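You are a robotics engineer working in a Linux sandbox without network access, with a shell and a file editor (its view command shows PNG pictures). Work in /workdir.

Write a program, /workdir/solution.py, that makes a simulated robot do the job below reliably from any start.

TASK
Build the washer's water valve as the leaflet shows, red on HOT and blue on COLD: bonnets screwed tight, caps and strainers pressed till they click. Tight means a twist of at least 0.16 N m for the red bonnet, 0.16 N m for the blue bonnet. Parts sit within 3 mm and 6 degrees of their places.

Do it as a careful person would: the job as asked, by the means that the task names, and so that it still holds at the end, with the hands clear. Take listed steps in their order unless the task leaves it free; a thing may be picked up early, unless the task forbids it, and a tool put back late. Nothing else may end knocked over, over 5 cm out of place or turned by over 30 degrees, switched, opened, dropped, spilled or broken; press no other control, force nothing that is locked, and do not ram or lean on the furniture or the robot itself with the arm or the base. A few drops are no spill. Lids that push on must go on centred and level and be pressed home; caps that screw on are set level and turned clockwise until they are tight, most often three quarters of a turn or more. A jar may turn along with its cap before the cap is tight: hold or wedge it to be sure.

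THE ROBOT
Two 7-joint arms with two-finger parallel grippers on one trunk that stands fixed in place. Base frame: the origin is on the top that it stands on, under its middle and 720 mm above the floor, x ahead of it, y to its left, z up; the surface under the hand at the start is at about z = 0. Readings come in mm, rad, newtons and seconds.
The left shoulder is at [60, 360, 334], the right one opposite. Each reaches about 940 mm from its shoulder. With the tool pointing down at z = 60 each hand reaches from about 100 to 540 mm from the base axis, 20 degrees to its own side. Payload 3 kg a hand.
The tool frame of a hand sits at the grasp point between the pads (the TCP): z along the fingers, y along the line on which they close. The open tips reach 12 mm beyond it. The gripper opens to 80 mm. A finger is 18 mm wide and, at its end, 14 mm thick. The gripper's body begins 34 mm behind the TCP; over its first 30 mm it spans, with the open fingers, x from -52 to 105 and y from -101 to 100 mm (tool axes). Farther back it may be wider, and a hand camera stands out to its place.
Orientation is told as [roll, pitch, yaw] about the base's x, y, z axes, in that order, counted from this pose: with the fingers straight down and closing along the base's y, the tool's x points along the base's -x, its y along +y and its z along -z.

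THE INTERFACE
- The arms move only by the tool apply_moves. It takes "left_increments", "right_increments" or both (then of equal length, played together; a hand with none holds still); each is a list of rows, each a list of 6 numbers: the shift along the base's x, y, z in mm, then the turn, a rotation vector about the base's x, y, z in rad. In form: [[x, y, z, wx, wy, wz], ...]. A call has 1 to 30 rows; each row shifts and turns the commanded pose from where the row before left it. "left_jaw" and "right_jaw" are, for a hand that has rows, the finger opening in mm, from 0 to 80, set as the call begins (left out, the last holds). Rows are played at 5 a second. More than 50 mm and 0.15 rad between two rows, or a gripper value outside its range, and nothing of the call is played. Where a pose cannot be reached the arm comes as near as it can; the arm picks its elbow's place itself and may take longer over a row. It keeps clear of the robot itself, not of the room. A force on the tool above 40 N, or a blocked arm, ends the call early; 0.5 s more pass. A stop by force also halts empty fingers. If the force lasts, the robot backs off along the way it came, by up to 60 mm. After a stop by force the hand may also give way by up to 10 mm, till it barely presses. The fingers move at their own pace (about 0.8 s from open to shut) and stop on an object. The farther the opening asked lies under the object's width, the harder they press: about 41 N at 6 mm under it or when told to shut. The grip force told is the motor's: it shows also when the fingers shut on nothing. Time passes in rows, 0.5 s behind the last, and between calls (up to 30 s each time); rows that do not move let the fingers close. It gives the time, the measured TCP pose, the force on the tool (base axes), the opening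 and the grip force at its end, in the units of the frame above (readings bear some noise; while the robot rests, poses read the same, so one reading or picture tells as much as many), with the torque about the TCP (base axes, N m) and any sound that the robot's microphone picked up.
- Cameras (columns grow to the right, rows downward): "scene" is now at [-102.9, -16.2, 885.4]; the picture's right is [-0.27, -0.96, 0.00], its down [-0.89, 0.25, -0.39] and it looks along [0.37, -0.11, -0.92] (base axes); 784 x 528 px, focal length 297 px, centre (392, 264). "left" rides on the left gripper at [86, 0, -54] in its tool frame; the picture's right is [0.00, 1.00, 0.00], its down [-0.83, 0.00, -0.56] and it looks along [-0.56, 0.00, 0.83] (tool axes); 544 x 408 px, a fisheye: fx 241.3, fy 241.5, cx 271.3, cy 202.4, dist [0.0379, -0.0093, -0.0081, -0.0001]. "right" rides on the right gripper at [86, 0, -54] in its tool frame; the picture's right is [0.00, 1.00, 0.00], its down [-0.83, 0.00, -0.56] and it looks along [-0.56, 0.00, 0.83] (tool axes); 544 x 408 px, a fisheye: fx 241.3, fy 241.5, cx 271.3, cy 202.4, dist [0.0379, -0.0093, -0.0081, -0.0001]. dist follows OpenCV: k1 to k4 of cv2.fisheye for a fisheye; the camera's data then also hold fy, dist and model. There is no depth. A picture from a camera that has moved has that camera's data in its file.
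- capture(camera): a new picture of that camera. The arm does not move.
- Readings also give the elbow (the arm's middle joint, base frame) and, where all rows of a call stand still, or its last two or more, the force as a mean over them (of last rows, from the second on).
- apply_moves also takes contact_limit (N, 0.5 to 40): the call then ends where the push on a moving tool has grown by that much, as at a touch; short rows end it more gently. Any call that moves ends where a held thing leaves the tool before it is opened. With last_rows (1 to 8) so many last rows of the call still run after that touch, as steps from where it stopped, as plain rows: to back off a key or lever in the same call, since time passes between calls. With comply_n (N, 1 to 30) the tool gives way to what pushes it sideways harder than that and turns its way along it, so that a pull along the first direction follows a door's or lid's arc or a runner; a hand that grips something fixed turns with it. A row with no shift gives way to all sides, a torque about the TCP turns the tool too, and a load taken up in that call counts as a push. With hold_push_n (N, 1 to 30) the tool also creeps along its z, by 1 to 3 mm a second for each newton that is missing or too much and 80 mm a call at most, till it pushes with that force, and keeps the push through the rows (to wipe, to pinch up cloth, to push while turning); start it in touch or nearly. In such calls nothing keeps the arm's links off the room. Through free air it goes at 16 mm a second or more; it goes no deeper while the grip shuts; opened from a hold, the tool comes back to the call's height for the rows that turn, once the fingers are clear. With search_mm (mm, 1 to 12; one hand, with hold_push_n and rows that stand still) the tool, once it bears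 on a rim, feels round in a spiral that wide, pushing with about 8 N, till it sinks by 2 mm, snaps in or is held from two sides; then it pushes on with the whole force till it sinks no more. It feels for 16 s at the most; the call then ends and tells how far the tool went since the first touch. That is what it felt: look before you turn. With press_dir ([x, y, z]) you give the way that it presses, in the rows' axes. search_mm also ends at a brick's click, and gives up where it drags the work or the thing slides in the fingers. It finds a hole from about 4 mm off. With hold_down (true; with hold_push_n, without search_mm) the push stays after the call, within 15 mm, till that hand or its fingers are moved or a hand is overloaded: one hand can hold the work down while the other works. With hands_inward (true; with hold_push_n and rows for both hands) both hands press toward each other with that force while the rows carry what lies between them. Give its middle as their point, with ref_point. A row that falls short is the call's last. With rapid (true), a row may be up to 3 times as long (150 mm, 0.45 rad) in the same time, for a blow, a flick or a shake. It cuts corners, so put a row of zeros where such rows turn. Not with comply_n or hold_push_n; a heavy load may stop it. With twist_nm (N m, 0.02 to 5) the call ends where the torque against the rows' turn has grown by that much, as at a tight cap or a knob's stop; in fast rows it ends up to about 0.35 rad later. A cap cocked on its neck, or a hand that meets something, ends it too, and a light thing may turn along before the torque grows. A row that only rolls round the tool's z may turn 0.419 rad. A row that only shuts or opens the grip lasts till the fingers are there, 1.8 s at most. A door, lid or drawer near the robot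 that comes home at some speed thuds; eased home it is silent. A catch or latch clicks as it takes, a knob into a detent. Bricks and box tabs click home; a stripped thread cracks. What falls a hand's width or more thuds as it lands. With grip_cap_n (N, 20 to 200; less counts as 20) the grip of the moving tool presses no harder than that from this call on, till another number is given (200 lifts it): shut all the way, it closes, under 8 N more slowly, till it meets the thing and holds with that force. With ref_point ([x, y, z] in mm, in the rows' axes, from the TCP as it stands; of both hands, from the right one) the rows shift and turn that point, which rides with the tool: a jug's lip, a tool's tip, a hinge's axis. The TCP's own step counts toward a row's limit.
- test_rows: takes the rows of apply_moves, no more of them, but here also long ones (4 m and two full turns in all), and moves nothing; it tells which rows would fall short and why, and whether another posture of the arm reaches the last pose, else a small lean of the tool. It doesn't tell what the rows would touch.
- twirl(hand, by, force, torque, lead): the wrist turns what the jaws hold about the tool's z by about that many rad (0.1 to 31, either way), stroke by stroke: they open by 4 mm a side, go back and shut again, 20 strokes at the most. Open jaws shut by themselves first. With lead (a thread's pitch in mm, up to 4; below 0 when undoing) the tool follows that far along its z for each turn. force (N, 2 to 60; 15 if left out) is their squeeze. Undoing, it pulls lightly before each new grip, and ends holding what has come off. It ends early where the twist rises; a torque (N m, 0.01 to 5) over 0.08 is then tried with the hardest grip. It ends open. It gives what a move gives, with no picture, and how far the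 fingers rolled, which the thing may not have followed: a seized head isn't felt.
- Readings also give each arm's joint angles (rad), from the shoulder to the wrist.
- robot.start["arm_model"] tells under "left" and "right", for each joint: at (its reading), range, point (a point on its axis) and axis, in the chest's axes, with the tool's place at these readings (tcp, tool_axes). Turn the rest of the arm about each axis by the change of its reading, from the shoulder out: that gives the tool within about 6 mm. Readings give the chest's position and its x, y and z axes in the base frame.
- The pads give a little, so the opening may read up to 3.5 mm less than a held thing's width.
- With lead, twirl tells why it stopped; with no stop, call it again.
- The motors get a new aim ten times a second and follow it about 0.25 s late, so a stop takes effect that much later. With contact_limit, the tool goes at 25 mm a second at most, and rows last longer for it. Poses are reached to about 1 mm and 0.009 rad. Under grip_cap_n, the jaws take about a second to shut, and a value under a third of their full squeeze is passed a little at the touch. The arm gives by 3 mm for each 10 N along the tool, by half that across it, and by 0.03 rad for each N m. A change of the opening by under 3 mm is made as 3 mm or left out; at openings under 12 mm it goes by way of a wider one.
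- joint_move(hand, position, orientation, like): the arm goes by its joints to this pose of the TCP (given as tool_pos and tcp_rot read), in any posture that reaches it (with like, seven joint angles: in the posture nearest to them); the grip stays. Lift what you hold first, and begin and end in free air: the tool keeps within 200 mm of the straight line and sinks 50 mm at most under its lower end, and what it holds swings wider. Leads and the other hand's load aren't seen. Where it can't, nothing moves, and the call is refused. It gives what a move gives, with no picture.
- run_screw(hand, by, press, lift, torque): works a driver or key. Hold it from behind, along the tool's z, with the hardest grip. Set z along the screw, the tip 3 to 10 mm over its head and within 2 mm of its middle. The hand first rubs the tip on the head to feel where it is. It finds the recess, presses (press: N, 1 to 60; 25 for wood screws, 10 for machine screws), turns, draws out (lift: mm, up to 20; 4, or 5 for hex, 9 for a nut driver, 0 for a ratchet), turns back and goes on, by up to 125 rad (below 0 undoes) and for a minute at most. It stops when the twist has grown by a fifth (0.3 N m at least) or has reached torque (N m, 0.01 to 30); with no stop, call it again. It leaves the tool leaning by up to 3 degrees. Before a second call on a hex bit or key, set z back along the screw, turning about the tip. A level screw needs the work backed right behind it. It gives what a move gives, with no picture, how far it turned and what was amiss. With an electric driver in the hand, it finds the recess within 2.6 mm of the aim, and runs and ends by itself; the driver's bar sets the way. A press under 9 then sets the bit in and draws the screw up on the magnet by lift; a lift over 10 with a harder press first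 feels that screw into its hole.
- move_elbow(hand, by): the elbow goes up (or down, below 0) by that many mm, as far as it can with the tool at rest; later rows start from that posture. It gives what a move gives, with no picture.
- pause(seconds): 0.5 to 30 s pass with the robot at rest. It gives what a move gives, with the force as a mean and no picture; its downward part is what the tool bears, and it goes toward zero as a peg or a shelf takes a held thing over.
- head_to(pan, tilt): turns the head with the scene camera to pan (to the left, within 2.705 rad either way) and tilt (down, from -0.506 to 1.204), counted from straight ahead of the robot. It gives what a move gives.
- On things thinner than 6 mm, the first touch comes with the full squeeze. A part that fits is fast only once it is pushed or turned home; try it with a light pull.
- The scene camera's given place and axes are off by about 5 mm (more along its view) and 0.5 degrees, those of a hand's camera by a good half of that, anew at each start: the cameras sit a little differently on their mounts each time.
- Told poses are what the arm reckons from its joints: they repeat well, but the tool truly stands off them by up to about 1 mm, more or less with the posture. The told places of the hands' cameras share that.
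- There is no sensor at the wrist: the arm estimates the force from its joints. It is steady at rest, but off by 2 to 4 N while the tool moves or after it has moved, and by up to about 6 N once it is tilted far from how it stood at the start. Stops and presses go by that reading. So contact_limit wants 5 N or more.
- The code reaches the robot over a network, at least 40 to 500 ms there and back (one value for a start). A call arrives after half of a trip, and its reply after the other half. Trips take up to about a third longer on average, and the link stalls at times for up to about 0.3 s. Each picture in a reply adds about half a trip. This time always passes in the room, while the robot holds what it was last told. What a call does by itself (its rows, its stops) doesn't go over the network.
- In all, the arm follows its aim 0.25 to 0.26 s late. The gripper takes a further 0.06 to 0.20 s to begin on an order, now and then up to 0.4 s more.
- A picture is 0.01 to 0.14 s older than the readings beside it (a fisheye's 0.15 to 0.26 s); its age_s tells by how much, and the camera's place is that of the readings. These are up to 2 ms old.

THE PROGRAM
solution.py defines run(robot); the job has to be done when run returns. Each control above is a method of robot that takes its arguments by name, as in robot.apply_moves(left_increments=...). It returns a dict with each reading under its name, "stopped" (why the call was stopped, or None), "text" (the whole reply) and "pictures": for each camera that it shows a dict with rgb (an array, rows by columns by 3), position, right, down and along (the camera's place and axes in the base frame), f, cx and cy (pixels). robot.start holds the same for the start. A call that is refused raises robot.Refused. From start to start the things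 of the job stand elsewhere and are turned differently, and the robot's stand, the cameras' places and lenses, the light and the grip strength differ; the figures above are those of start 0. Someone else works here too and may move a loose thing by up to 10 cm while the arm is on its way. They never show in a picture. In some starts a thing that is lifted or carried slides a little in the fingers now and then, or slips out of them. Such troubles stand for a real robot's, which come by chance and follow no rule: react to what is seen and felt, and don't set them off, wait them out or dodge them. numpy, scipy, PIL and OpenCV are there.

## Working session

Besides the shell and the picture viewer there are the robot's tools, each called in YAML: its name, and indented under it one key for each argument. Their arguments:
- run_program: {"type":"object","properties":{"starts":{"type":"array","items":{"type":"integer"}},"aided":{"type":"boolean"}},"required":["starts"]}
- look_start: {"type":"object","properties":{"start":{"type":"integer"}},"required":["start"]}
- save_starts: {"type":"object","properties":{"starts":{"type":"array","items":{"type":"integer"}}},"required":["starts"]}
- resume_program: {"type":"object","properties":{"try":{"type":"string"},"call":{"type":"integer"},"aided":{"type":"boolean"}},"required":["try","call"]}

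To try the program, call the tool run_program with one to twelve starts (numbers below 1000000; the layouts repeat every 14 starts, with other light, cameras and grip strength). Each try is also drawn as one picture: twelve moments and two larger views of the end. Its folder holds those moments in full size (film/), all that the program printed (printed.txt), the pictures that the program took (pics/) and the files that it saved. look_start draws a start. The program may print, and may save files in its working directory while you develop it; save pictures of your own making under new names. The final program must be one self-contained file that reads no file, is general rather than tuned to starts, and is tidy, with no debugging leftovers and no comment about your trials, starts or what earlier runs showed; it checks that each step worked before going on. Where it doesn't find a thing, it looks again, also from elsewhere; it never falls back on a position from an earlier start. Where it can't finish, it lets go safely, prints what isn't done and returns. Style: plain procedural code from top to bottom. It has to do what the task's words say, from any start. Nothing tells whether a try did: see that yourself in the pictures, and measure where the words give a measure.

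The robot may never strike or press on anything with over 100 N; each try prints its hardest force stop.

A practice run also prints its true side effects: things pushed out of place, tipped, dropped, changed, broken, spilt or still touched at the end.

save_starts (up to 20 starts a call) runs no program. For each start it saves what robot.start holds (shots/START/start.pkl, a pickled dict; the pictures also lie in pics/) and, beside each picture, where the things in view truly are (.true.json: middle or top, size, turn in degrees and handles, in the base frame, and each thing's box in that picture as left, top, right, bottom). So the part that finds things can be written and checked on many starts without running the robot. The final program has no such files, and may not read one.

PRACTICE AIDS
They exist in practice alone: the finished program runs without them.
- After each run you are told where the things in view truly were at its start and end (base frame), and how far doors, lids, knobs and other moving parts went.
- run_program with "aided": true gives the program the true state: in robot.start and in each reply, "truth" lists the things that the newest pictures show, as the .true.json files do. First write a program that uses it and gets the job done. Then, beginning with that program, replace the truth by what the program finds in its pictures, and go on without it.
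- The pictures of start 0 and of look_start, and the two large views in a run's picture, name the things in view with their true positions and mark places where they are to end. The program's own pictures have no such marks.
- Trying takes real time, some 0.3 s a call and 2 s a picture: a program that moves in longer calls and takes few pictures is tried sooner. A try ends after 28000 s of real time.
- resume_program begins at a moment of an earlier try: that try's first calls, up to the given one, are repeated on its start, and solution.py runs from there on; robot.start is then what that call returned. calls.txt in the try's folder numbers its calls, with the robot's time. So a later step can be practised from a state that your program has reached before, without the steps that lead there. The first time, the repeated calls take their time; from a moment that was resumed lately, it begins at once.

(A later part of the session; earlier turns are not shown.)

```bash
cd /workdir && ls src dev runs && wc -l src/*.py dev/*.py && cat src/10_head.py src/20_shapes.py src/30_kin.py
```

```text
dev:
common.py
e1.py
e2.py
e3.py
e4.py
e5.py
fitvalve.py
kin.py
kin0.py
mont.py
parts.py
t2.py
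t4.py
undist.py

runs:
002_start0
003_start6
004_start12
005_start12
005_start26
007_start0
007_start3
007_start9
008_start0
008_start3
008_start9
009_start0
009_start3
009_start9
010_start0
010_start12
010_start3
010_start9

src:
10_head.py
20_shapes.py
30_kin.py
40_plan.py
45_move.py
50_camera.py
55_edges.py
70_choose.py
   63 src/10_head.py
   81 src/20_shapes.py
  140 src/30_kin.py
  154 src/40_plan.py
  105 src/45_move.py
  132 src/50_camera.py
  140 src/55_edges.py
  128 src/70_choose.py
   25 dev/common.py
   36 dev/e1.py
   52 dev/e2.py
  137 dev/e3.py
   21 dev/e4.py
   13 dev/e5.py
   63 dev/fitvalve.py
   47 dev/kin.py
   15 dev/kin0.py
   12 dev/mont.py
   26 dev/parts.py
   20 dev/t2.py
   18 dev/t4.py
   33 dev/undist.py
 1461 total
"""Builds the washer's water valve in the leaflet's order:
diaphragms, bonnets, plungers, coils, caps, strainers.

Lengths are in mm, angles in rad. A pose is a 4 x 4 matrix in the base frame.
"""
import cv2
import numpy as np
from scipy.optimize import least_squares
from scipy.spatial.distance import cdist
from scipy.spatial.transform import Rotation

UP = np.array([0.0, 0.0, 1.0])
HANDS = ("left", "right")
S = {}  # all that is known about the robot and the room during a run


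class Trouble(Exception):
    """A step did not work."""


# ---------------------------------------------------------------- poses

def pose(position=(0, 0, 0), turn=(0, 0, 0)):
    """The pose with this position and rotation vector."""
    T = np.eye(4)
    T[:3, :3] = cv2.Rodrigues(np.array(turn, float))[0]
    T[:3, 3] = position
    return T


def apply(T, points):
    return np.asarray(points, float) @ T[:3, :3].T + T[:3, 3]


def shifted(T, by):
    return pose(by) @ T


def nudged(T, values):
    """The pose shifted and turned about its own origin, along the base's axes."""
    out = pose(turn=values[3:]) @ T
    out[:3, 3] = T[:3, 3] + values[:3]
    return out


def unit(v):
    return v / np.maximum(np.linalg.norm(v, axis=-1, keepdims=True), 1e-9)


def turn_between(A, B):
    return Rotation.from_matrix(B[:3, :3] @ A[:3, :3].T).as_rotvec()


def heading(T):
    """The pose's turn about the vertical, told by its level y axis."""
    return np.arctan2(-T[0, 1], T[1, 1])


def tool_pose(position, yaw, lean=0.0):
    """The fingers point down; a positive lean raises the camera's side."""
    return pose(position, yaw * UP) @ pose(turn=(0, np.pi + lean, 0))


# ---------------------------------------------------------------- shapes

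def drum(radius, z0, z1, colour, x=0.0, y=0.0):
    return pose((x, y, (z0 + z1) / 2)), np.array([radius, radius, (z1 - z0) / 2]), True, colour


def block(x0, x1, y0, y1, z0, z1, colour):
    low, high = np.array([x0, y0, z0], float), np.array([x1, y1, z1], float)
    return pose((low + high) / 2), (high - low) / 2, False, colour


def placed(T, shape):
    return [(T @ piece[0],) + piece[1:] for piece in shape]


# Each part stands on the origin of its own frame; the coil's terminals point along y.
SHAPES = {
    "diaphragm": [drum(13, 0, 5, "black"), drum(8.5, 5, 7, "cream"), drum(4, 7, 18, "cream")],
    "red bonnet": [drum(21, 0, 17.5, "red"), drum(7.5, 17.5, 60, "steel")],
    "blue bonnet": [drum(21, 0, 17.5, "blue"), drum(7.5, 17.5, 60, "steel")],
    "plunger": [drum(5, 0, 52, "steel")],
    "coil": [drum(18, 0, 6, "black"), drum(18, 6, 28, "yellow"), drum(18, 28, 34, "black"),
             block(-7.5, 7.5, 16, 24, 17, 29, "black"), block(-4.4, -3.6, 24, 31, 20, 26, "brass"),
             block(3.6, 4.4, 24, 31, 20, 26, "brass")],
    "red cap": [drum(13, 0, 26, "red")],
    "blue cap": [drum(13, 0, 26, "blue")],
    "strainer": [drum(9.5, 0, 12, "gauze"), drum(12.5, 12, 15, "white"), drum(5, 15, 28, "white")],
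    "holder": [block(-55, 55, -20, 20, 0, 22, "wood")],
}
HOLDER_HOLES = [(-28, 0, 6), (28, 0, 6)]

# The valve's frame lies on the table midway between the seats, with y toward the outlet.
SEAT_X = {"red": -40.0, "blue": 40.0}
INLET_Y = -56.0
SHAPES["valve"] = [block(-85, 85, -85, 35, 0, 3, "plate"),
                   block(-22, 22, -11, 11, 12, 35, "body"), block(-7, 7, 0, 57, 17, 31, "body")]
for _colour, _x in SEAT_X.items():
    SHAPES["valve"] += [
        drum(20, 3, 43.9, "body", _x), drum(3.75, 43.9, 44, "black", _x),
        block(_x - 10, _x + 10, INLET_Y, 0, 8, 28, "body"),
        drum(13.7, 3, 40.9, "body", _x, INLET_Y), drum(10.2, 40.9, 41, "bore", _x, INLET_Y),
        drum(14.3, 24, 28, _colour, _x, INLET_Y),
        block(_x - 18, _x + 18, -83.5, -72.5, 3, 3.1, _colour)]

TABLE_SIZE = np.array([1400.0, 850.0])
# The leaflet is a prism whose face leans back along its y.
LEAFLET = np.array([(x, y, z) for x in (-210, 210) for y, z in ((-96, 0), (55, 265), (96, 0))], float)


def family(kind):
    return kind.split()[-1]


def shape_of(thing):
    return placed(thing["pose"], SHAPES[thing["kind"]])


def tilt_of(thing):
    return np.arccos(np.clip(thing["pose"][2, 2], -1, 1))


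def is_upright(thing):
    return tilt_of(thing) < 0.4


def middle_height(kind):
    return max(T[2, 3] + half[2] for T, half, _, _ in SHAPES[kind]) / 2


def middle_of(thing):
    return apply(thing["pose"], middle_height(thing["kind"]) * UP)


def rest_pose(kind, spot, yaw, tilt):
    """The pose of a thing that touches the table, tilted toward yaw, with its middle over the spot."""
    T = pose(spot, yaw * UP) @ pose(turn=(0, tilt, 0)) @ pose(-middle_height(kind) * UP)
    lowest = min(P[2, 3] - half[2] * abs(np.cos(tilt)) - half[0] * abs(np.sin(tilt))
                 for P, half, _, _ in placed(T, SHAPES[kind]))
    return shifted(T, -lowest * UP)


# ---------------------------------------------------------------- the arms' kinematics

SIDE = {"left": 1, "right": -1}
LINKS = [(0, 334, 0), (0, 0, -1), (0, 316, 1), (82.5, 0, 1), (-82.5, 384, -1), (0, 0, 1), (88, 0, 1)]
TOOL_LENGTH = 207.0
JOINT_ZERO = np.array([0, 0, 0, 0, 0, np.pi, 0])
JOINT_LOW = np.array([-2.862, -1.728, -2.862, 0.105, -2.862, -0.576, -3.648])
JOINT_HIGH = np.array([2.862, 1.728, 2.862, 3.037, 2.862, 3.124, 2.077])


def other(hand):
    return "left" if hand == "right" else "right"


def joint_signs(hand):
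    s = -SIDE[hand]
    return np.array([s, 1, s, -1, s, -1, s])


def link_poses(hand, joints):
    """For each row of joint angles: the poses of the base, the seven links and the tool."""
    angles = np.atleast_2d(joints) * joint_signs(hand) + JOINT_ZERO
    out = np.empty((len(angles), 9, 4, 4))
    out[:, 0] = pose((60, 360 * SIDE[hand], 0))
    for k, (a, d, twist) in enumerate(LINKS):
        spin = np.tile(np.eye(4), (len(angles), 1, 1))
        spin[:, 0, 0] = spin[:, 1, 1] = np.cos(angles[:, k])
        spin[:, 1, 0] = np.sin(angles[:, k])
        spin[:, 0, 1] = -spin[:, 1, 0]
        spin[:, 2, 3] = d
        out[:, k + 1] = out[:, k] @ pose((a, 0, 0), (twist * np.pi / 2, 0, 0)) @ spin
    out[:, 8] = out[:, 7] @ pose((0, 0, TOOL_LENGTH), np.pi * UP)
    return out


def postures(hand, T, step=0.06):
    """The joint angles that put the tool at T, over the whole range of the last joint."""
    signs = joint_signs(hand)
    t7 = np.arange(JOINT_LOW[6], JOINT_HIGH[6], step) * signs[6]
    x6 = np.sin(t7)[:, None] * T[:3, 1] - np.cos(t7)[:, None] * T[:3, 0]
    y6 = -T[:3, 2]
    z6 = np.cross(x6, y6)
    wrist = T[:3, 3] + TOOL_LENGTH * y6 - 88 * x6 - (60, 360 * SIDE[hand], 334)
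    upper, lower = np.hypot(316, 82.5), np.hypot(384, 82.5)
    found = []
    with np.errstate(invalid="ignore", divide="ignore"):
        bend = np.arccos((upper ** 2 + lower ** 2 - (wrist ** 2).sum(1)) / (2 * upper * lower))
        t4 = np.arctan2(316, 82.5) + np.arctan2(384, 82.5) + bend - 2 * np.pi
        c4, s4 = np.cos(t4)[:, None], np.sin(t4)[:, None]
        along, across = 384 + 316 * c4 - 82.5 * s4, 316 * s4 + 82.5 * c4 - 82.5
        wx, wy = (wrist * x6).sum(1), wrist @ y6
        rise = np.arcsin(along[:, 0] / np.hypot(wx, wy))
        for t6 in (rise - np.arctan2(wy, wx), np.pi - rise - np.arctan2(wy, wx)):
            c6, s6 = np.cos(t6)[:, None], np.sin(t6)[:, None]
            x5, z5 = c6 * x6 - s6 * y6, s6 * x6 + c6 * y6
            x4 = (wrist - along * z5) / across
            t5 = np.arctan2((x4 * z6).sum(1), (x4 * x5).sum(1))
            x3, y3, z3 = c4 * x4 - s4 * z5, np.cross(z5, x4), s4 * x4 + c4 * z5
            for flip in (1, -1):
                t1, t2 = np.arctan2(flip * z3[:, 1], flip * z3[:, 0]), flip * np.arccos(z3[:, 2])
                z2 = np.stack([-np.sin(t1), np.cos(t1), 0 * t1], 1)
                t3 = np.arctan2((z2 * x3).sum(1), (z2 * y3).sum(1))
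                q = (np.stack([t1, t2, t3, t4, t5, t6, t7], 1) - JOINT_ZERO) * signs
                q = (q - JOINT_LOW) % (2 * np.pi) + JOINT_LOW
                found.append(q[(q < JOINT_HIGH).all(1)])
    return np.concatenate(found)


def joint_room(joints):
    """How far each posture is from the nearest end of a joint."""
    return np.minimum(joints - JOINT_LOW, JOINT_HIGH - joints).min(-1)


def follow(hand, joints, goal, steps):
    """The postures that straight rows to the pose goal lead through, from each given posture."""
    q = np.atleast_2d(joints)
    way = []
    for k in list(range(steps, 0, -1)) + [1]:
        F = link_poses(hand, q)
        tool, axes = F[:, 8], F[:, 1:8, :3, 2] * joint_signs(hand)[:, None]
        levers = np.cross(axes, tool[:, None, :3, 3] - F[:, 1:8, :3, 3]) / 1000
        J = np.concatenate([levers, axes], 2)
        turn = Rotation.from_matrix(goal[:3, :3] @ tool[:, :3, :3].transpose(0, 2, 1)).as_rotvec()
        error = np.concatenate([(goal[:3, 3] - tool[:, :3, 3]) / 1000, turn], 1) / k
        gram = J.transpose(0, 2, 1) @ J + 1e-5 * np.eye(6)
        q = q + (J @ np.linalg.solve(gram, error[..., None]))[..., 0]
        way.append(q)
    return np.stack(way, 1)


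# ---------------------------------------------------------------- the robot's bulk, as balls

ARM_BALLS = np.array([  # link, centre in the link's frame, radius
    (0, 0, 0, 30, 80), (0, 0, 0, 100, 68), (0, -85, 30, 25, 70), (0, -85, -30, 25, 70),
    (1, 0, 0, -170, 60), (1, 0, -15, -115, 60), (1, 0, -45, -60, 58), (1, 0, -30, 0, 62), (1, 0, -75, 0, 58),
    (2, 0, 0, 30, 62), (2, 0, 0, 75, 58), (2, 0, -60, 45, 58), (2, 0, -120, 15, 60), (2, 0, -170, 0, 60),
    (3, 0, 0, -105, 60), (3, 25, 10, -60, 60), (3, 55, 35, -30, 55), (3, 82, 60, 0, 55), (3, 82, 20, 0, 58),
    (4, 0, 0, 20, 58), (4, 0, 0, 60, 55), (4, -30, 30, 35, 55), (4, -60, 60, 10, 60), (4, -82, 100, 0, 60),
    (5, 0, 0, -225, 60), (5, 0, 30, -185, 58), (5, 0, 65, -140, 40), (5, 0, 80, -95, 38),
    (5, 0, 85, -55, 42), (5, 0, 80, 0, 52), (5, 0, 45, 0, 52),
    (6, 0, 0, 10, 53), (6, 45, 0, 10, 52), (6, 88, 38, 0, 48), (6, 88, -10, 0, 52),
    (7, 0, 0, 72, 50), (7, 0, 58, 82, 30), (7, 0, -58, 82, 30), (7, 0, 88, 90, 15), (7, 0, -88, 90, 15)], float)
HAND_BALLS = np.array(  # in the tool's frame: the palm, the box behind it, the camera and its stalk
    [(x, y, -44, 11) for x in (-11, 11) for y in np.linspace(-91, 91, 15)]
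    + [(0, y, z, r) for z, r in ((-62, 25), (-84, 27)) for y in np.linspace(-78, 78, 8)]
    + [(x, y, z, 10) for x in (-30, -45) for y in (-11, 11) for z in (-52, -72)]
    + [(95, -5, -65, 20), (95, 5, -65, 20), (72, 0, -75, 10), (56, 0, -82, 10), (38, 0, -89, 12)], float)
POST_BALLS = np.array(
    [(0, 0, 20, 52), (0, 0, 60, 42)] + [(x, y, 92, 22) for x in (-70, -40, -10, 20, 48) for y in (-14, 14)]
    + [(13 - 0.22 * z, 0, z, 22) for z in range(120, 760, 22)] + [(-120, 0, 900, 120)], float)


def hand_balls(jaw):
    finger = [(x, jaw / 2 + y, z, r) for x, y, z, r in
              ((-3, 7, 5, 7), (3, 7, 5, 7), (-3, 8, -4, 8), (3, 8, -4, 8), (0, 13, -15, 12), (0, 15, -26, 13))]
    return np.concatenate([HAND_BALLS, finger, np.array(finger) * (1, -1, 1, 1)])


def carried(poses, balls):
    """The balls, given in a frame, for each of that frame's poses."""
    centres = balls[:, :3] @ poses[:, :3, :3].transpose(0, 2, 1) + poses[:, None, :3, 3]
    return np.concatenate([centres, np.broadcast_to(balls[:, 3:], centres.shape[:2] + (1,))], 2)


def arm_balls(hand, frames):
    """The left arm is the mirror image of the right one."""
    balls = []
    for k in range(8):
        link = ARM_BALLS[ARM_BALLS[:, 0] == k, 1:]
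        link[:, 2 if k in (2, 4, 6) else 1] *= -SIDE[hand]
        balls.append(carried(frames[:, k], link))
    return np.concatenate(balls, 1)


def robot_balls(hand, joints, jaw):
    """For each posture: the balls of an arm and its hand."""
    frames = link_poses(hand, joints)
    return np.concatenate([arm_balls(hand, frames), carried(frames[:, 8], hand_balls(jaw))], 1)
```

```bash
cd /workdir && cat src/40_plan.py src/45_move.py src/50_camera.py
```

```text
# ---------------------------------------------------------------- clearance

BEVELS = unit(np.array([(i, j, k) for i in (-1, 0, 1) for j in (-1, 0, 1) for k in (0, 1) if i or j or k]
                       + [(0, -265, 151), (0, 265, 41), (305, -265, 151), (-305, -265, 151)], float))
LOW_THINGS = 62.0  # no loose part stands higher


def ball_gap(balls, others):
    """For each row of balls: the gap to the nearest of the other balls."""
    gaps = (cdist(balls[..., :3].reshape(-1, 3), others[:, :3]) - others[:, 3]).min(1)
    return (gaps.reshape(balls.shape[:2]) - balls[..., 3]).min(1)


def room_gap(balls):
    """For each row of balls: the gap to the wall, to the shelf on it and to the leaflet."""
    p = balls[..., :3]
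    wall = S["wall"][3] - p @ S["wall"][:3]
    shelf = np.maximum(wall - 270, 0.87 * (600 + 0.55 * wall - p[..., 2]))
    local = apply(np.linalg.inv(S["leaflet"]), p)
    leaflet = (local @ BEVELS.T - (LEAFLET @ BEVELS.T).max(0)).max(-1)
    return (np.minimum(np.minimum(wall, shelf), leaflet) - balls[..., 3]).min(1)


def shape_gap(balls, shape):
    """For each row of balls: the gap to a shape that stands on the table."""
    gaps = np.full(balls.shape[:2], 40.0)
    low = balls[..., 2] - balls[..., 3] < 160
    p, gap = balls[low][:, :3], gaps[low] + balls[low][:, 3]
    for T, half, is_round, _ in shape:
        near = np.abs(p - T[:3, 3]).max(1) < half.max() * 1.5 + 100
        if near.any():
            d = np.abs((p[near] - T[:3, 3]) @ T[:3, :3])
            if is_round:
                d = np.stack([np.hypot(d[:, 0], d[:, 1]), 0 * d[:, 0], d[:, 2]], 1)
            gap[near] = np.minimum(gap[near], np.linalg.norm(np.maximum(d - half, 0), axis=1))
    gaps[low] = gap - balls[low][:, 3]
    return gaps.min(1)


def surroundings(hand, without=()):
    """What an arm has to keep clear of, on the table and of the robot, once the other arm rests."""
    things = [t for t in S["fixed"] + S["loose"] if not any(t is w for w in without)]
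    idle = S["rest"][other(hand)] if S["working"] == other(hand) else S["joints"][other(hand)]
    return {"shape": [piece for thing in things for piece in shape_of(thing)],
            "robot": np.concatenate([POST_BALLS, robot_balls(other(hand), idle, 80)[0]]),
            "foot": robot_balls(hand, S["joints"][hand], 80)[0, :6]}


def hand_spare(around, balls):
    """For each row of a hand's balls: the room that it has to spare."""
    return np.min([shape_gap(balls, around["shape"]) - 2, (balls[..., 2] - balls[..., 3]).min(1) - 1,
                   room_gap(balls) - 14, ball_gap(balls, around["robot"]) - 10,
                   ball_gap(balls, around["foot"]) - 10], 0)


def arm_spare(hand, around, frames):
    """For each posture: the room that the moving links have to spare."""
    balls = arm_balls(hand, frames)[:, 9:]
    return np.min([shape_gap(balls, around["shape"]) - 10, (balls[..., 2] - balls[..., 3]).min(1) - 25,
                   room_gap(balls) - 25, ball_gap(balls, around["robot"]) - 12,
                   ball_gap(balls[:, -9:], around["foot"]) - 10], 0)


def travel_spare(hand, around, joints):
    """The same for postures on the way, where hand and load stay high and point down."""
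    frames = link_poses(hand, joints)
    balls = carried(frames[:, 8], np.concatenate([hand_balls(S["jaw"][hand]), S["load"][hand]]))
    return np.min([arm_spare(hand, around, frames), hand_spare(around, balls) - 12,
                   (balls[..., 2] - balls[..., 3]).min(1) - LOW_THINGS - 8,
                   -100 * (frames[:, 8, 2, 2] + 0.35), 300 * (joint_room(joints) - 0.08)], 0)


# ---------------------------------------------------------------- ways through the joints' space

JOINT_WEIGHT = np.array([1.0, 1.0, 0.8, 0.8, 0.5, 0.5, 0.25])
RANDOM = np.random.default_rng(1)


def joint_distance(a, b):
    return np.linalg.norm((a - b) * JOINT_WEIGHT, axis=-1)


def find_way(hand, goal):
    """Postures to pass from here to the goal: two trees grow till they meet, then corners are cut."""
    around, start = surroundings(hand), S["joints"][hand]
    ends = np.array([start, goal])
    lack = np.minimum(travel_spare(hand, around, ends), 0) - 1.5

    def free_part(a, b):
        line = np.linspace(a, b, int(joint_distance(a, b) / 0.035) + 2)
        allowed = (lack + 25 * joint_distance(line[:, None], ends)).min(1)
        blocked = np.flatnonzero(travel_spare(hand, around, line) < np.minimum(allowed, 0))
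        return 1.0 if len(blocked) == 0 else max(blocked[0] - 2, 0) / len(line)

    def grow(tree, target):
        branch = min(tree, key=lambda b: joint_distance(b[-1], target))
        part = free_part(branch[-1], target)
        if part > 0:
            tree.append(branch + [branch[-1] + part * (target - branch[-1])])
        return part

    trees = [[[start]], [[goal]]]
    met = grow(trees[0], goal) == 1
    for k in range(500):
        if met:
            break
        target = start + RANDOM.random() * (goal - start) + RANDOM.normal(size=7) * min(0.15 + 0.01 * k, 1.0)
        if grow(trees[k % 2], target) > 0:
            met = grow(trees[1 - k % 2], trees[k % 2][-1][-1]) == 1
    if not met:
        raise Trouble(f"no free way for the {hand} arm")
    way = trees[0][-1] + trees[1][-1][-2::-1]
    for _ in range(30 if len(way) > 2 else 0):
        i, j = np.sort(RANDOM.integers(len(way) - 1, size=2))
        a, b = (way[k] + RANDOM.random() * (way[k + 1] - way[k]) for k in (i, j))
        if i < j and free_part(a, b) == 1:
            way = way[:i + 1] + [a, b] + way[j + 1:]
    short = [0]
    while short[-1] < len(way) - 1:
        i = short[-1]
        short.append(next(j for j in range(len(way) - 1, i, -1) if j == i + 1 or free_part(way[i], way[j]) == 1))
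    return [way[k] for k in short]


def best_posture(hand, around, tools, near):
    """(cost, posture) at the first tool pose from which straight rows pass all the others, or None."""
    q = postures(hand, tools[0])
    q = q[joint_room(q) > 0.13]
    if len(q) == 0:
        return None
    spare = arm_spare(hand, around, link_poses(hand, q))
    cost = (joint_distance(q, near) + 0.5 * np.abs(q[:, 2]) + 0.3 * np.abs(q[:, 4])
            + 4 * np.maximum(0.4 - joint_room(q), 0) + 0.05 * np.maximum(25 - spare, 0))
    order = [k for k in np.argsort(cost) if spare[k] > 0]
    order = np.array(order[:: len(order) // 14 + 1], int)
    now = q[order]
    for before, tool in zip(tools, tools[1:]):
        if len(order) == 0:
            break
        steps = int(np.linalg.norm(tool[:3, 3] - before[:3, 3]) / 35 + np.linalg.norm(turn_between(before, tool)) / 0.15)
        way = follow(hand, now, tool, steps + 2)
        frames = link_poses(hand, way.reshape(-1, 7))
        spare = arm_spare(hand, around, frames).reshape(way.shape[:2]).min(1)
        miss = np.linalg.norm(link_poses(hand, way[:, -1])[:, 8, :3, 3] - tool[:3, 3], axis=1)
        room = joint_room(way).min(1)
        cost[order] += 4 * np.maximum(0.3 - room, 0) + 0.05 * np.maximum(15 - spare, 0)
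        good = (room > 0.1) & (spare > 0) & (miss < 1) & (np.abs(np.diff(way, axis=1)).max((1, 2)) < 0.35)
        order, now = order[good], way[good, -1]
    if len(order) == 0:
        return None
    best = order[np.argmin(cost[order])]
    return cost[best], q[best]


# ---------------------------------------------------------------- moving

DOWN = pose(turn=(0, np.pi, 0))


def note(reply):
    """Keeps the readings of a reply."""
    for hand in HANDS:
        T = pose(reply[hand + "_tool_pos"])
        T[:3, :3] = Rotation.from_euler("xyz", reply[hand + "_tcp_rot"]).as_matrix() @ DOWN[:3, :3]
        S["tool"][hand] = T
        S["joints"][hand] = np.array(reply[hand + "_joint angles"])
        S["jaw"][hand] = reply[hand + "_grip_width"]
    return reply


def play(hand, rows, jaw=None, **options):
    """Plays rows, and keeps the pose that they command, which the arm only comes near."""
    rows = np.asarray(rows, float)
    options[hand + "_increments"] = rows.tolist()
    if jaw is not None:
        options[hand + "_jaw"] = float(jaw)
    aim = nudged(aim_of(hand), rows.sum(0))
    reply = note(S["robot"].apply_moves(**options))
    S["aim"][hand] = S["tool"][hand] if reply["stopped"] or "hold_push_n" in options else aim
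    return reply


def aim_of(hand):
    aim = S["aim"].get(hand, S["tool"][hand])
    near = miss(hand, aim) < 1.6 and np.linalg.norm(turn_between(aim, S["tool"][hand])) < 0.02
    return aim if near else S["tool"][hand]


def slide(hand, goal, step=25.0, **options):
    """Moves the tool straight to a pose."""
    now = aim_of(hand)
    shift, turn = goal[:3, 3] - now[:3, 3], turn_between(now, goal)
    count = min(int(max(np.linalg.norm(shift) / step, np.linalg.norm(turn) / 0.12)) + 1, 30)
    return play(hand, np.tile(np.r_[shift, turn] / count, (count, 1)), **options)


def miss(hand, goal):
    return np.linalg.norm(S["tool"][hand][:3, 3] - goal[:3, 3])


def set_jaw(hand, width, **options):
    return play(hand, np.zeros((3, 6)), width, **options)


def joint_step(hand, joints):
    """Goes to a posture by the joints; tells whether the robot took the move."""
    T = link_poses(hand, joints)[0, 8]
    angles = Rotation.from_matrix(T[:3, :3] @ DOWN[:3, :3]).as_euler("xyz")
    try:
        reply = note(S["robot"].joint_move(hand=hand, position=T[:3, 3].tolist(), orientation=angles.tolist(),
                                           like=joints.tolist()))
    except S["robot"].Refused:
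        return False
    S["aim"][hand] = T
    if miss(hand, T) > 12:
        raise Trouble(f"the {hand} arm fell short: {reply['stopped']}")
    return True


def is_tame(hand, a, b):
    """Whether joint_move takes the straight way between two postures."""
    p = link_poses(hand, np.linspace(a, b, 9))[:, 8, :3, 3]
    return (np.linalg.norm(p - np.linspace(p[0], p[-1], 9), axis=1).max() < 110
            and p[:, 2].min() > min(p[0, 2], p[-1, 2]) - 25 and joint_distance(a, b) < 1.5)


def travel(hand, goal):
    """Takes the arm to a posture through free air, in shorter steps where a step is refused."""
    way, refusals = find_way(hand, goal)[1:], 0
    for _ in range(60):
        here = S["joints"][hand]
        if is_tame(hand, here, way[0]):
            if joint_step(hand, way[0]):
                if len(way) == 1:
                    return
                way = way[1:] if joint_distance(S["joints"][hand], way[0]) < 0.15 else find_way(hand, goal)[1:]
                continue
            refusals += 1
            if refusals > 6:
                break
        way.insert(0, (here + way[0]) / 2)
    raise Trouble(f"the {hand} arm does not take its planned way")


def resting_posture(hand):
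    """A folded posture, swung away from the work as far as the room allows."""
    x, y = S["middle"][:2] - (60, 360 * SIDE[hand])
    best = []
    for lift, bend in ((-1.2, 2.8), (-0.9, 2.8), (-0.9, 2.6), (-0.6, 2.7), (-0.3, 2.6)):
        pans = -SIDE[hand] * np.arctan2(y, x) - np.arange(0, 2.4, 0.1)
        q = np.array([(pan, lift, 0, bend, 0, np.pi - bend - lift, -0.8) for pan in pans])
        balls = robot_balls(hand, q, 80)[:, 9:]
        away = np.linalg.norm(balls[..., :2] - S["middle"][:2], axis=2).min(1)
        spare = np.minimum(room_gap(balls) - 35, 100 * joint_room(q) - 20)
        passable = np.cumsum(room_gap(balls[:, 15:]) < 20) == 0
        best += list(zip(away + 10 * pans + 50 * np.minimum(spare, 0) + 1000 * passable, q))
    return max(best, key=lambda b: b[0])[1]


# ---------------------------------------------------------------- cameras

def camera_pose(picture):
    T = np.eye(4)
    axes = np.stack([picture["right"], picture["down"], picture["along"]], 1)
    T[:3, :3] = Rotation.from_matrix(axes).as_matrix()
    T[:3, 3] = picture["position"]
    return T


def lens_factor(view, angle):
    return np.polyval(np.r_[view["dist"][::-1], 1], angle ** 2)


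def project(view, points):
    x, y, z = np.moveaxis((np.asarray(points, float) - view["pose"][:3, 3]) @ view["pose"][:3, :3], -1, 0)
    if view["dist"] is None:
        scale = 1 / np.maximum(z, 1.0)
    else:
        r = np.hypot(x, y) + 1e-9
        angle = np.arctan2(r, z)
        scale = angle * lens_factor(view, np.minimum(angle, 1.3)) / r
    return np.stack([x * scale, y * scale], -1) * view["focal"] + view["centre"]


def rays(view, pixels):
    flat = (np.asarray(pixels, float) - view["centre"]) / view["focal"]
    ahead = np.ones_like(flat[..., :1])
    if view["dist"] is not None:
        r = angle = np.linalg.norm(flat, axis=-1, keepdims=True) + 1e-9
        for _ in range(6):
            angle = r / lens_factor(view, np.minimum(angle, 1.3))
        flat, ahead = flat / r * np.sin(angle), np.cos(angle)
    return unit(np.concatenate([flat, ahead], -1)) @ view["pose"][:3, :3].T


def on_level(view, pixels, z=0.0):
    """Where the pixels' rays meet the height z."""
    eye, d = view["pose"][:3, 3], rays(view, pixels)
    return eye + d * (z - eye[2]) / np.minimum(d[..., 2:], -1e-3)


def sample(image, pixels, how=cv2.INTER_LINEAR):
    """The image's values at an array of pixels; zero outside it."""
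    at = np.asarray(pixels, np.float32)
    grid = at if at.ndim == 3 else at.reshape(1, -1, 2)
    return cv2.remap(image, grid, None, how).reshape(at.shape[:-1] + image.shape[2:])


def make_view(camera, picture):
    """A picture with its corrected camera pose and its colours counted from the table's."""
    rgb = cv2.GaussianBlur(picture["rgb"].astype(np.float32), (0, 0), 0.7)
    fisheye = picture.get("model") == "fisheye"
    view = {"camera": camera, "rgb": rgb, "told": camera_pose(picture),
            "dist": np.array(picture["dist"]) if fisheye else None,
            "focal": np.array([picture["f"], picture.get("fy", picture["f"])]),
            "centre": np.array([picture["cx"], picture["cy"]])}
    view["pose"] = view["told"] @ S["mount"].get(camera, np.eye(4))
    view["pixels"] = np.dstack(np.meshgrid(np.arange(rgb.shape[1]), np.arange(rgb.shape[0]))).astype(float)
    view["lit"] = np.linalg.norm(view["pixels"] - view["centre"], axis=2) < (262 if fisheye else 1e4)
    r, g, b = np.moveaxis(np.log(rgb + 10), 2, 0)
    light, warmth, green = (r + g + b) / 3, r - b, g - (r + b) / 2
    usable = view["lit"] & (light > 3.8) & (warmth > -0.62)
    table = usable & (warmth < np.percentile(warmth[usable], 3) + 0.08)
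    warmth, green = warmth - np.median(warmth[table]), green - np.median(green[table])
    view["table"] = usable & (np.abs(warmth) < 0.1)
    weight = view["table"].astype(np.float32)
    around = ((cv2.blur(light * weight, (41, 41)) + 0.01 * np.median(light[table]))
              / (cv2.blur(weight, (41, 41)) + 0.01))
    view["colour"] = np.dstack([light - around, warmth, green]).astype(np.float32)
    view["hidden"] = robot_mask(view)
    return view


def cast(shape, eye, directions):
    """For each ray: the distance to the shape and the number of the piece that it meets, or -1."""
    depth = np.full(directions.shape[:-1], np.inf)
    piece = np.full(directions.shape[:-1], -1)
    for k, (T, half, is_round, _) in enumerate(shape):
        o, d = (eye - T[:3, 3]) @ T[:3, :3], directions @ T[:3, :3] + 1e-12
        middle, spread = -o / d, half / np.abs(d)
        near, far = middle - spread, middle + spread
        if is_round:
            a, b = d[..., 0] ** 2 + d[..., 1] ** 2, d[..., :2] @ o[:2]
            square = b * b - a * (o[:2] @ o[:2] - half[0] ** 2)
            root = np.sqrt(np.maximum(square, 0))
            near = np.maximum(near[..., 2], (-b - root) / a)
            far = np.minimum(far[..., 2], (-b + root) / a)
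        else:
            near, far = near.max(-1), far.min(-1)
        hit = (near < far) & (near > 0) & (near < depth)
        depth[hit], piece[hit] = near[hit], k
    return depth, piece


def draw_balls(view, mask, balls, spare):
    """Marks the pixels that the balls cover."""
    seen = balls[:, :3] - view["pose"][:3, 3]
    distance = np.linalg.norm(seen, axis=1)
    for towards, far, radius in zip(unit(seen), distance, balls[:, 3] + spare):
        if far > 1.3 * radius and towards @ view["pose"][:3, 2] > -0.1:
            u = unit(np.cross(towards, (0.3, 0.5, 0.8)))
            ring = np.cos(RING)[:, None] * u + np.sin(RING)[:, None] * np.cross(towards, u)
            points = view["pose"][:3, 3] + towards * np.sqrt(far ** 2 - radius ** 2) + ring * radius
            draw_hull(view, mask, points)


def draw_hull(view, mask, points):
    pixels = np.clip(project(view, points), -3000, 3000).round().astype(np.int32)
    cv2.fillConvexPoly(mask, cv2.convexHull(pixels), 1)


RING = np.arange(12) * np.pi / 6


def robot_mask(view):
    mask = np.zeros(view["rgb"].shape[:2], np.uint8)
    draw_balls(view, mask, POST_BALLS[:-1], 2)
    for hand in HANDS:
        balls = robot_balls(hand, S["joints"][hand], S["jaw"][hand])[0]
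        if hand == view["camera"]:
            draw_balls(view, mask, balls[:13], 4)
            draw_balls(view, mask, balls[len(ARM_BALLS):len(ARM_BALLS) + len(HAND_BALLS)], 1)
            for side in (-1, 1):
                for y0, y1, z0, z1 in ((0, 15, -12, 13), (8, 27, -36, -6)):
                    corners = [(x, side * (S["jaw"][hand] / 2 + y), z) for x in (-10, 10) for y in (y0, y1) for z in (z0, z1)]
                    draw_hull(view, mask, apply(S["tool"][hand], corners))
        else:
            draw_balls(view, mask, balls, 8)
    return (mask > 0) | ~view["lit"]
```

```bash
cd /workdir && cat src/55_edges.py src/70_choose.py
```

```text
# ---------------------------------------------------------------- fitting shapes to edges
# An edge point is a row: place, direction, and +1 or -1 where its outer or inner side is the lighter one.

def ring_edge(x, y, z, radius, sign=0, count=32):
    a = (np.arange(count) + 0.5) * 2 * np.pi / count
    c, s, zero = np.cos(a), np.sin(a), np.zeros(count)
    return np.stack([x + radius * c, y + radius * s, z + zero, -s, c, zero, sign + zero], 1)


def line_edge(a, b):
    a, b = np.array(a, float), np.array(b, float)
    count = int(np.sqrt(np.linalg.norm(b - a)) * 1.4) + 1
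    along = (np.arange(count)[:, None] + 0.5) / count
    return np.concatenate([a + along * (b - a), np.tile(np.r_[unit(b - a), 0], (count, 1))], 1)


def moved_edges(T, edges):
    return np.concatenate([apply(T, edges[:, :3]), edges[:, 3:6] @ T[:3, :3].T, edges[:, 6:]], 1)


def valve_edges():
    edges = [line_edge((-85, y, 3), (85, y, 3)) for y in (-85, 35)]
    for x in SEAT_X.values():
        side = 85 * np.sign(x)
        edges += [ring_edge(x, 0, 44, 3.75, 1, 24), ring_edge(x, 0, 50, 13.75, 1), ring_edge(x, 0, 50, 16.7, -1),
                  ring_edge(x, INLET_Y, 41, 10.2, 1, 40), ring_edge(x, INLET_Y, 41, 13.7, -1),
                  line_edge((side, -85, 3), (side, 35, 3))]
    return np.concatenate(edges)


def shape_edges(shape, eye):
    """The edges between colours that a shape shows to the eye, both in the shape's frame."""
    edges = []
    for T, (a, b, c), is_round, _ in shape:
        if is_round:
            x, y, _ = apply(np.linalg.inv(T), eye)
            own = [ring_edge(0, 0, z, a, 0, int(12 + 1.6 * a)) for z in (-c, c)]
            if np.hypot(x, y) > 1.2 * a:
                for t in np.arctan2(y, x) + np.arccos(a / np.hypot(x, y)) * np.array([-1, 1]):
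                    own.append(line_edge((a * np.cos(t), a * np.sin(t), -c), (a * np.cos(t), a * np.sin(t), c)))
        else:
            corners = np.array([(i * a, j * b, k * c) for i in (-1, 1) for j in (-1, 1) for k in (-1, 1)])
            own = [line_edge(corners[i], corners[i + bit]) for i in range(8) for bit in (1, 2, 4)
                   if not i & bit and np.abs(corners[i] - corners[i + bit]).max() > 5]
        edges.append(moved_edges(T, np.concatenate(own)))
    edges = np.concatenate(edges)
    across = 0.7 * unit(np.cross(edges[:, :3] - eye, edges[:, 3:6]))
    colours = np.array([piece[3] for piece in shape] + ["none"])
    one, two = (colours[cast(shape, eye, unit(edges[:, :3] + side * across - eye))[1]] for side in (-1, 1))
    return edges[one != two]


def in_sight(view, points, shape):
    eye = view["pose"][:3, 3]
    depth, _ = cast(shape, eye, unit(points - eye))
    free = sample((~view["hidden"]).astype(np.uint8), project(view, points), cv2.INTER_NEAREST) > 0
    return free & (depth > np.linalg.norm(points - eye, axis=1) - 0.6)


def find_edges(view, edges, reach):
    """Where the picture shows each edge point: pixel, normal and weight."""
    at = project(view, edges[:, :3])
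    normal = unit(project(view, edges[:, :3] + 0.1 * edges[:, 3:6]) - at)[:, ::-1] * (-1, 1)
    steps = np.arange(-reach, reach + 0.01, 0.25)
    profile = sample(view["rgb"], at[:, None] + steps[:, None] * normal[:, None], cv2.INTER_CUBIC)
    slope = np.gradient(profile, axis=1)
    sign = edges[:, 6:]
    strength = np.where(sign == 0, np.linalg.norm(slope, axis=2) / 1.7, sign * slope.mean(2))
    best = (strength * (1 - 0.4 * (steps / reach) ** 2)).argmax(1).clip(1, len(steps) - 2)
    before, peak, after = (strength[np.arange(len(best)), best + k] for k in (-1, 0, 1))
    offset = steps[best] + (0.125 * (before - after) / np.minimum(before - 2 * peak + after, -1e-6)).clip(-0.5, 0.5)
    clear = (peak > 1.0) & (np.abs(offset) < reach - 0.3)
    return at + offset[:, None] * normal, normal, np.where(clear, np.minimum(peak / 4, 1), 0)


def fit_edges(sights, spread, reaches):
    """The values that lay edges onto the pictures, and the share of the edges that is found there.

    A sight is (edges in their own frame, the shape that may hide them, a function from the values to
    the view and the edges' pose); spread tells how far from zero each value is expected to lie."""
    values, spread = np.zeros(len(spread)), np.array(spread, float)
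    for reach in reaches:
        matches = []
        for edges, hiding, placing in sights:
            view, T = placing(values)
            seen = edges[in_sight(view, apply(T, edges[:, :3]), hiding(T))]
            if len(seen):
                matches.append((placing, seen[:, :3], find_edges(view, moved_edges(T, seen), reach)))
        if not matches:
            return values, 0.0

        def offsets(v):
            return np.concatenate([((project(view, apply(T, points)) - at) * normal).sum(1)
                                   for placing, points, (at, normal, _) in matches for view, T in [placing(v)]])

        weight = np.concatenate([found[2] for _, _, found in matches])
        for _ in range(3):
            off = offsets(values)
            J = np.stack([(offsets(values + 0.01 * step) - off) * 100 for step in np.diag(spread)], 1)
            trust = weight / (1 + (off / (0.22 * reach)) ** 2) / (0.35 * reach) ** 2
            gain = (J.T * trust) @ J + np.eye(len(spread))
            values = values - spread * np.linalg.solve(gain, (J.T * trust) @ off + values / spread)
    return values, np.mean((weight > 0) & (np.abs(offsets(values)) < 0.9))


def valve_sight(placing):
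    rest = [piece for thing in S["fixed"][1:] + S["loose"] for piece in shape_of(thing)]
    return valve_edges(), lambda T: placed(T, SHAPES["valve"]) + rest, placing


def calibrate(hand, views, valve):
    """Fits the camera's place on the hand and the valve's pose to pictures from several sides."""
    def placing(view):
        return lambda v: (dict(view, pose=view["told"] @ pose(v[:3], v[3:6])),
                          nudged(valve, np.r_[v[6:8], 0, 0, 0, v[8]]))

    values, share = fit_edges([valve_sight(placing(view)) for view in views],
                              [3, 3, 4, 0.006, 0.006, 0.006, 4, 4, 0.03], (9, 7, 5, 4, 3, 2, 2))
    return pose(values[:3], values[3:6]), placing(views[0])(values)[1], share


def fit_valve(view, valve):
    values, share = fit_edges([valve_sight(lambda v: (view, nudged(valve, v)))],
                              [1, 1, 0.4, 0.003, 0.003, 0.005], (3, 2, 2))
    return nudged(valve, values), share


def fit_thing(view, kind, T, spread, reaches, frame=np.eye(4)):
    """Refines a thing's pose; the spread is told along the axes of frame, and about its origin."""
    shape = SHAPES[kind]
    edges = shape_edges(shape, apply(np.linalg.inv(T), view["pose"][:3, 3]))
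    own = np.linalg.inv(frame) @ T

    def placing(v):
        return view, frame @ pose(v[:3], v[3:]) @ own

    values, share = fit_edges([(edges, lambda at: placed(at, shape), placing)], spread, reaches)
    return placing(values)[1], share


# ---------------------------------------------------------------- choosing grips and places

GRIPS = {  # how high a part is held when it stands and when it lies, its width there, and the jaws' opening
    "diaphragm": (20.5, 14, 8, 30), "bonnet": (42, 43, 15, 36), "plunger": (53, 44, 10, 30),
    "coil": (32, 22, 36, 54), "cap": (22, 17, 26, 46), "strainer": (28.5, 23, 10, 32)}
SPINS = np.radians(np.arange(0, 360, 15))
LEANS = (0, 0.25, -0.25, 0.45, -0.45, 0.65, 0.8)
LIFT = 76.0


def tip_depth(lean):
    """How far the fingers' lowest corner lies under the tool's point."""
    return 12 * np.cos(lean) + 9 * abs(np.sin(lean))


def grips_on(thing, leans):
    """The tool poses in which the fingers hold a part across its axis."""
    T, (standing, lying, _, _) = thing["pose"], GRIPS[family(thing["kind"])]
    if is_upright(thing):
        yaws = SPINS[np.abs(np.sin(SPINS)) > 0.8] if thing["kind"] == "coil" else SPINS
        return [T @ tool_pose((0, 0, standing - 12 + tip_depth(lean)), yaw, lean) for lean in leans for yaw in yaws]
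    x, y, z = apply(T, (0, 0, lying))
    return [tool_pose((x, y, max(z, tip_depth(lean) + 2.5)), heading(T) + yaw, lean)
            for lean in leans for yaw in (0, np.pi)]


def pinches_on(thing):
    """The tool poses in which the fingers pinch the top of a lying bonnet's ring."""
    return [thing["pose"] @ pose((0, 0, 9), lean * UP) @ pose((-22, 0, 0), (0, np.pi / 2, 0)) @ pose(turn=yaw * UP)
            for lean in (0, 0.35, -0.35, 0.6, -0.6) for yaw in (np.pi / 2, -np.pi / 2)]


def best_approaches(hand, around, tools, jaw, rise, near, enough=3):
    """(cost, tool pose, posture above it) for some of the poses that the hand can come straight down to."""
    balls = carried(np.array(tools), hand_balls(jaw))
    spare = hand_spare(around, balls)
    for z in np.linspace(0, rise, 4)[1:]:
        if (spare > 0).any():
            spare[spare > 0] = np.minimum(spare[spare > 0], hand_spare(around, balls[spare > 0] + (0, 0, z, 0)))
    here = link_poses(hand, near)[0, 8]
    turns = np.array([np.linalg.norm(turn_between(here, tool)) for tool in tools])
    leans = np.arccos(np.minimum([-tool[2, 2] for tool in tools], 1))
    guess = 0.1 * turns + 2 * (leans - leans.min()) + 0.08 * np.maximum(8 - spare, 0)
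    found = []
    for k in np.argsort(guess):
        if spare[k] > 0 and len(found) < enough:
            best = best_posture(hand, around, [shifted(tools[k], rise * UP), tools[k]], near)
            if best:
                found.append((guess[k] + best[0], tools[k], best[1]))
    return sorted(found, key=lambda f: f[0])


def near_posture(hand):
    return S["joints"][hand] if S["working"] == hand else S["rest"][hand]


def picks(hand, thing, tools, ignore, enough=3):
    around = surroundings(hand, ignore)
    return best_approaches(hand, around, tools, GRIPS[family(thing["kind"])][3], LIFT, near_posture(hand), enough)


def righted(thing, tool):
    """How nearly upright a grip can set a lying part down: the tilt that is left."""
    lean, tilt = np.arcsin(tool[2, 0]), tilt_of(thing)
    facing = np.cos(heading(tool) - heading(thing["pose"])) > 0
    return max(tilt - (lean + 0.8 if facing else 1.1 - lean), 0.0)


def useful_picks(hand, thing, ignore, enough=3):
    """Picks that bring a part on: by the builder for fitting, or by either hand for standing it up."""
    if is_upright(thing):
        return picks(hand, thing, grips_on(thing, [0]), ignore, enough) if hand == S["builder"] else []
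    tools = [tool for tool in grips_on(thing, (0.8, 0.7, -0.5, -0.4)) if righted(thing, tool) < 0.38]
    return picks(hand, thing, tools, ignore, enough)


def free_spots(thing):
    """Places on the table with room for a part, the best first."""
    grid = np.array([(x, y, 0.0) for x in range(-640, 641, 32) for y in range(-352, 353, 32)])
    spots = apply(S["table"], grid)
    spots = spots[np.linalg.norm(spots - S["middle"], axis=1) < 420]
    balls = np.c_[spots + 15 * UP, np.full(len(spots), 30)][:, None]
    around = surroundings(S["builder"], [thing])
    gap = np.min([shape_gap(balls, around["shape"]), room_gap(balls) - 25, ball_gap(balls, around["robot"]) - 40], 0)
    cost = np.linalg.norm(spots - S["middle"], axis=1) + 0.3 * np.linalg.norm(spots - thing["pose"][:3, 3], axis=1) - 5 * gap
    return [spots[k] for k in np.argsort(cost) if gap[k] > 10]


def best_put(hand, thing, in_hand, tilt, near):
    """(tool pose, posture above it, the part's pose afterwards) to set a part down for its next step, or None."""
    kind, around = thing["kind"], surroundings(hand, [thing])
    settled = 0.0 if tilt < 0.4 else tilt
    best, least = None, np.inf
    for rank, spot in enumerate(free_spots(thing)[:100]):
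        if least < 1.2 + 0.04 * rank:
            break
        if not settled and kind != "coil":
            if not useful_picks(S["builder"], {"kind": kind, "pose": rest_pose(kind, spot, 0, 0)}, [thing], 1):
                continue
        tools = [rest_pose(kind, spot, yaw, tilt) @ np.linalg.inv(in_hand) for yaw in SPINS]
        for cost, tool, posture in best_approaches(hand, around, tools, GRIPS[family(kind)][3], LIFT, near, 8 if settled else 4):
            after = {"kind": kind, "pose": rest_pose(kind, spot, heading(tool @ in_hand), settled)}
            if cost + 0.02 * rank < least and any(useful_picks(h, after, [thing], 1) for h in {hand, S["builder"]}):
                best, least = (tool, posture, after["pose"]), cost + 0.02 * rank
    return best


def next_step(thing):
    """(hand, tool pose, posture above it, tilt at which to set the part down or None to fit it)."""
    hands = sorted(HANDS, key=lambda h: h != S["builder"])
    for hand in hands:
        for _, tool, posture in useful_picks(hand, thing, [thing]):
            if is_upright(thing):
                return hand, tool, posture, None
            tilt = righted(thing, tool)
            if best_put(hand, thing, np.linalg.inv(tool) @ thing["pose"], tilt, posture):
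                return hand, tool, posture, tilt
    choices = [grips_on(thing, leans) for leans in (LEANS[:3], LEANS[3:])]
    if family(thing["kind"]) == "bonnet" and not is_upright(thing):
        choices.append(pinches_on(thing))
    for tools in choices:
        for hand in hands:
            for _, tool, posture in picks(hand, thing, tools, [thing]):
                if best_put(hand, thing, np.linalg.inv(tool) @ thing["pose"], tilt_of(thing), posture):
                    return hand, tool, posture, tilt_of(thing)
    raise Trouble(f"no hand can get at the {thing['kind']}")
```

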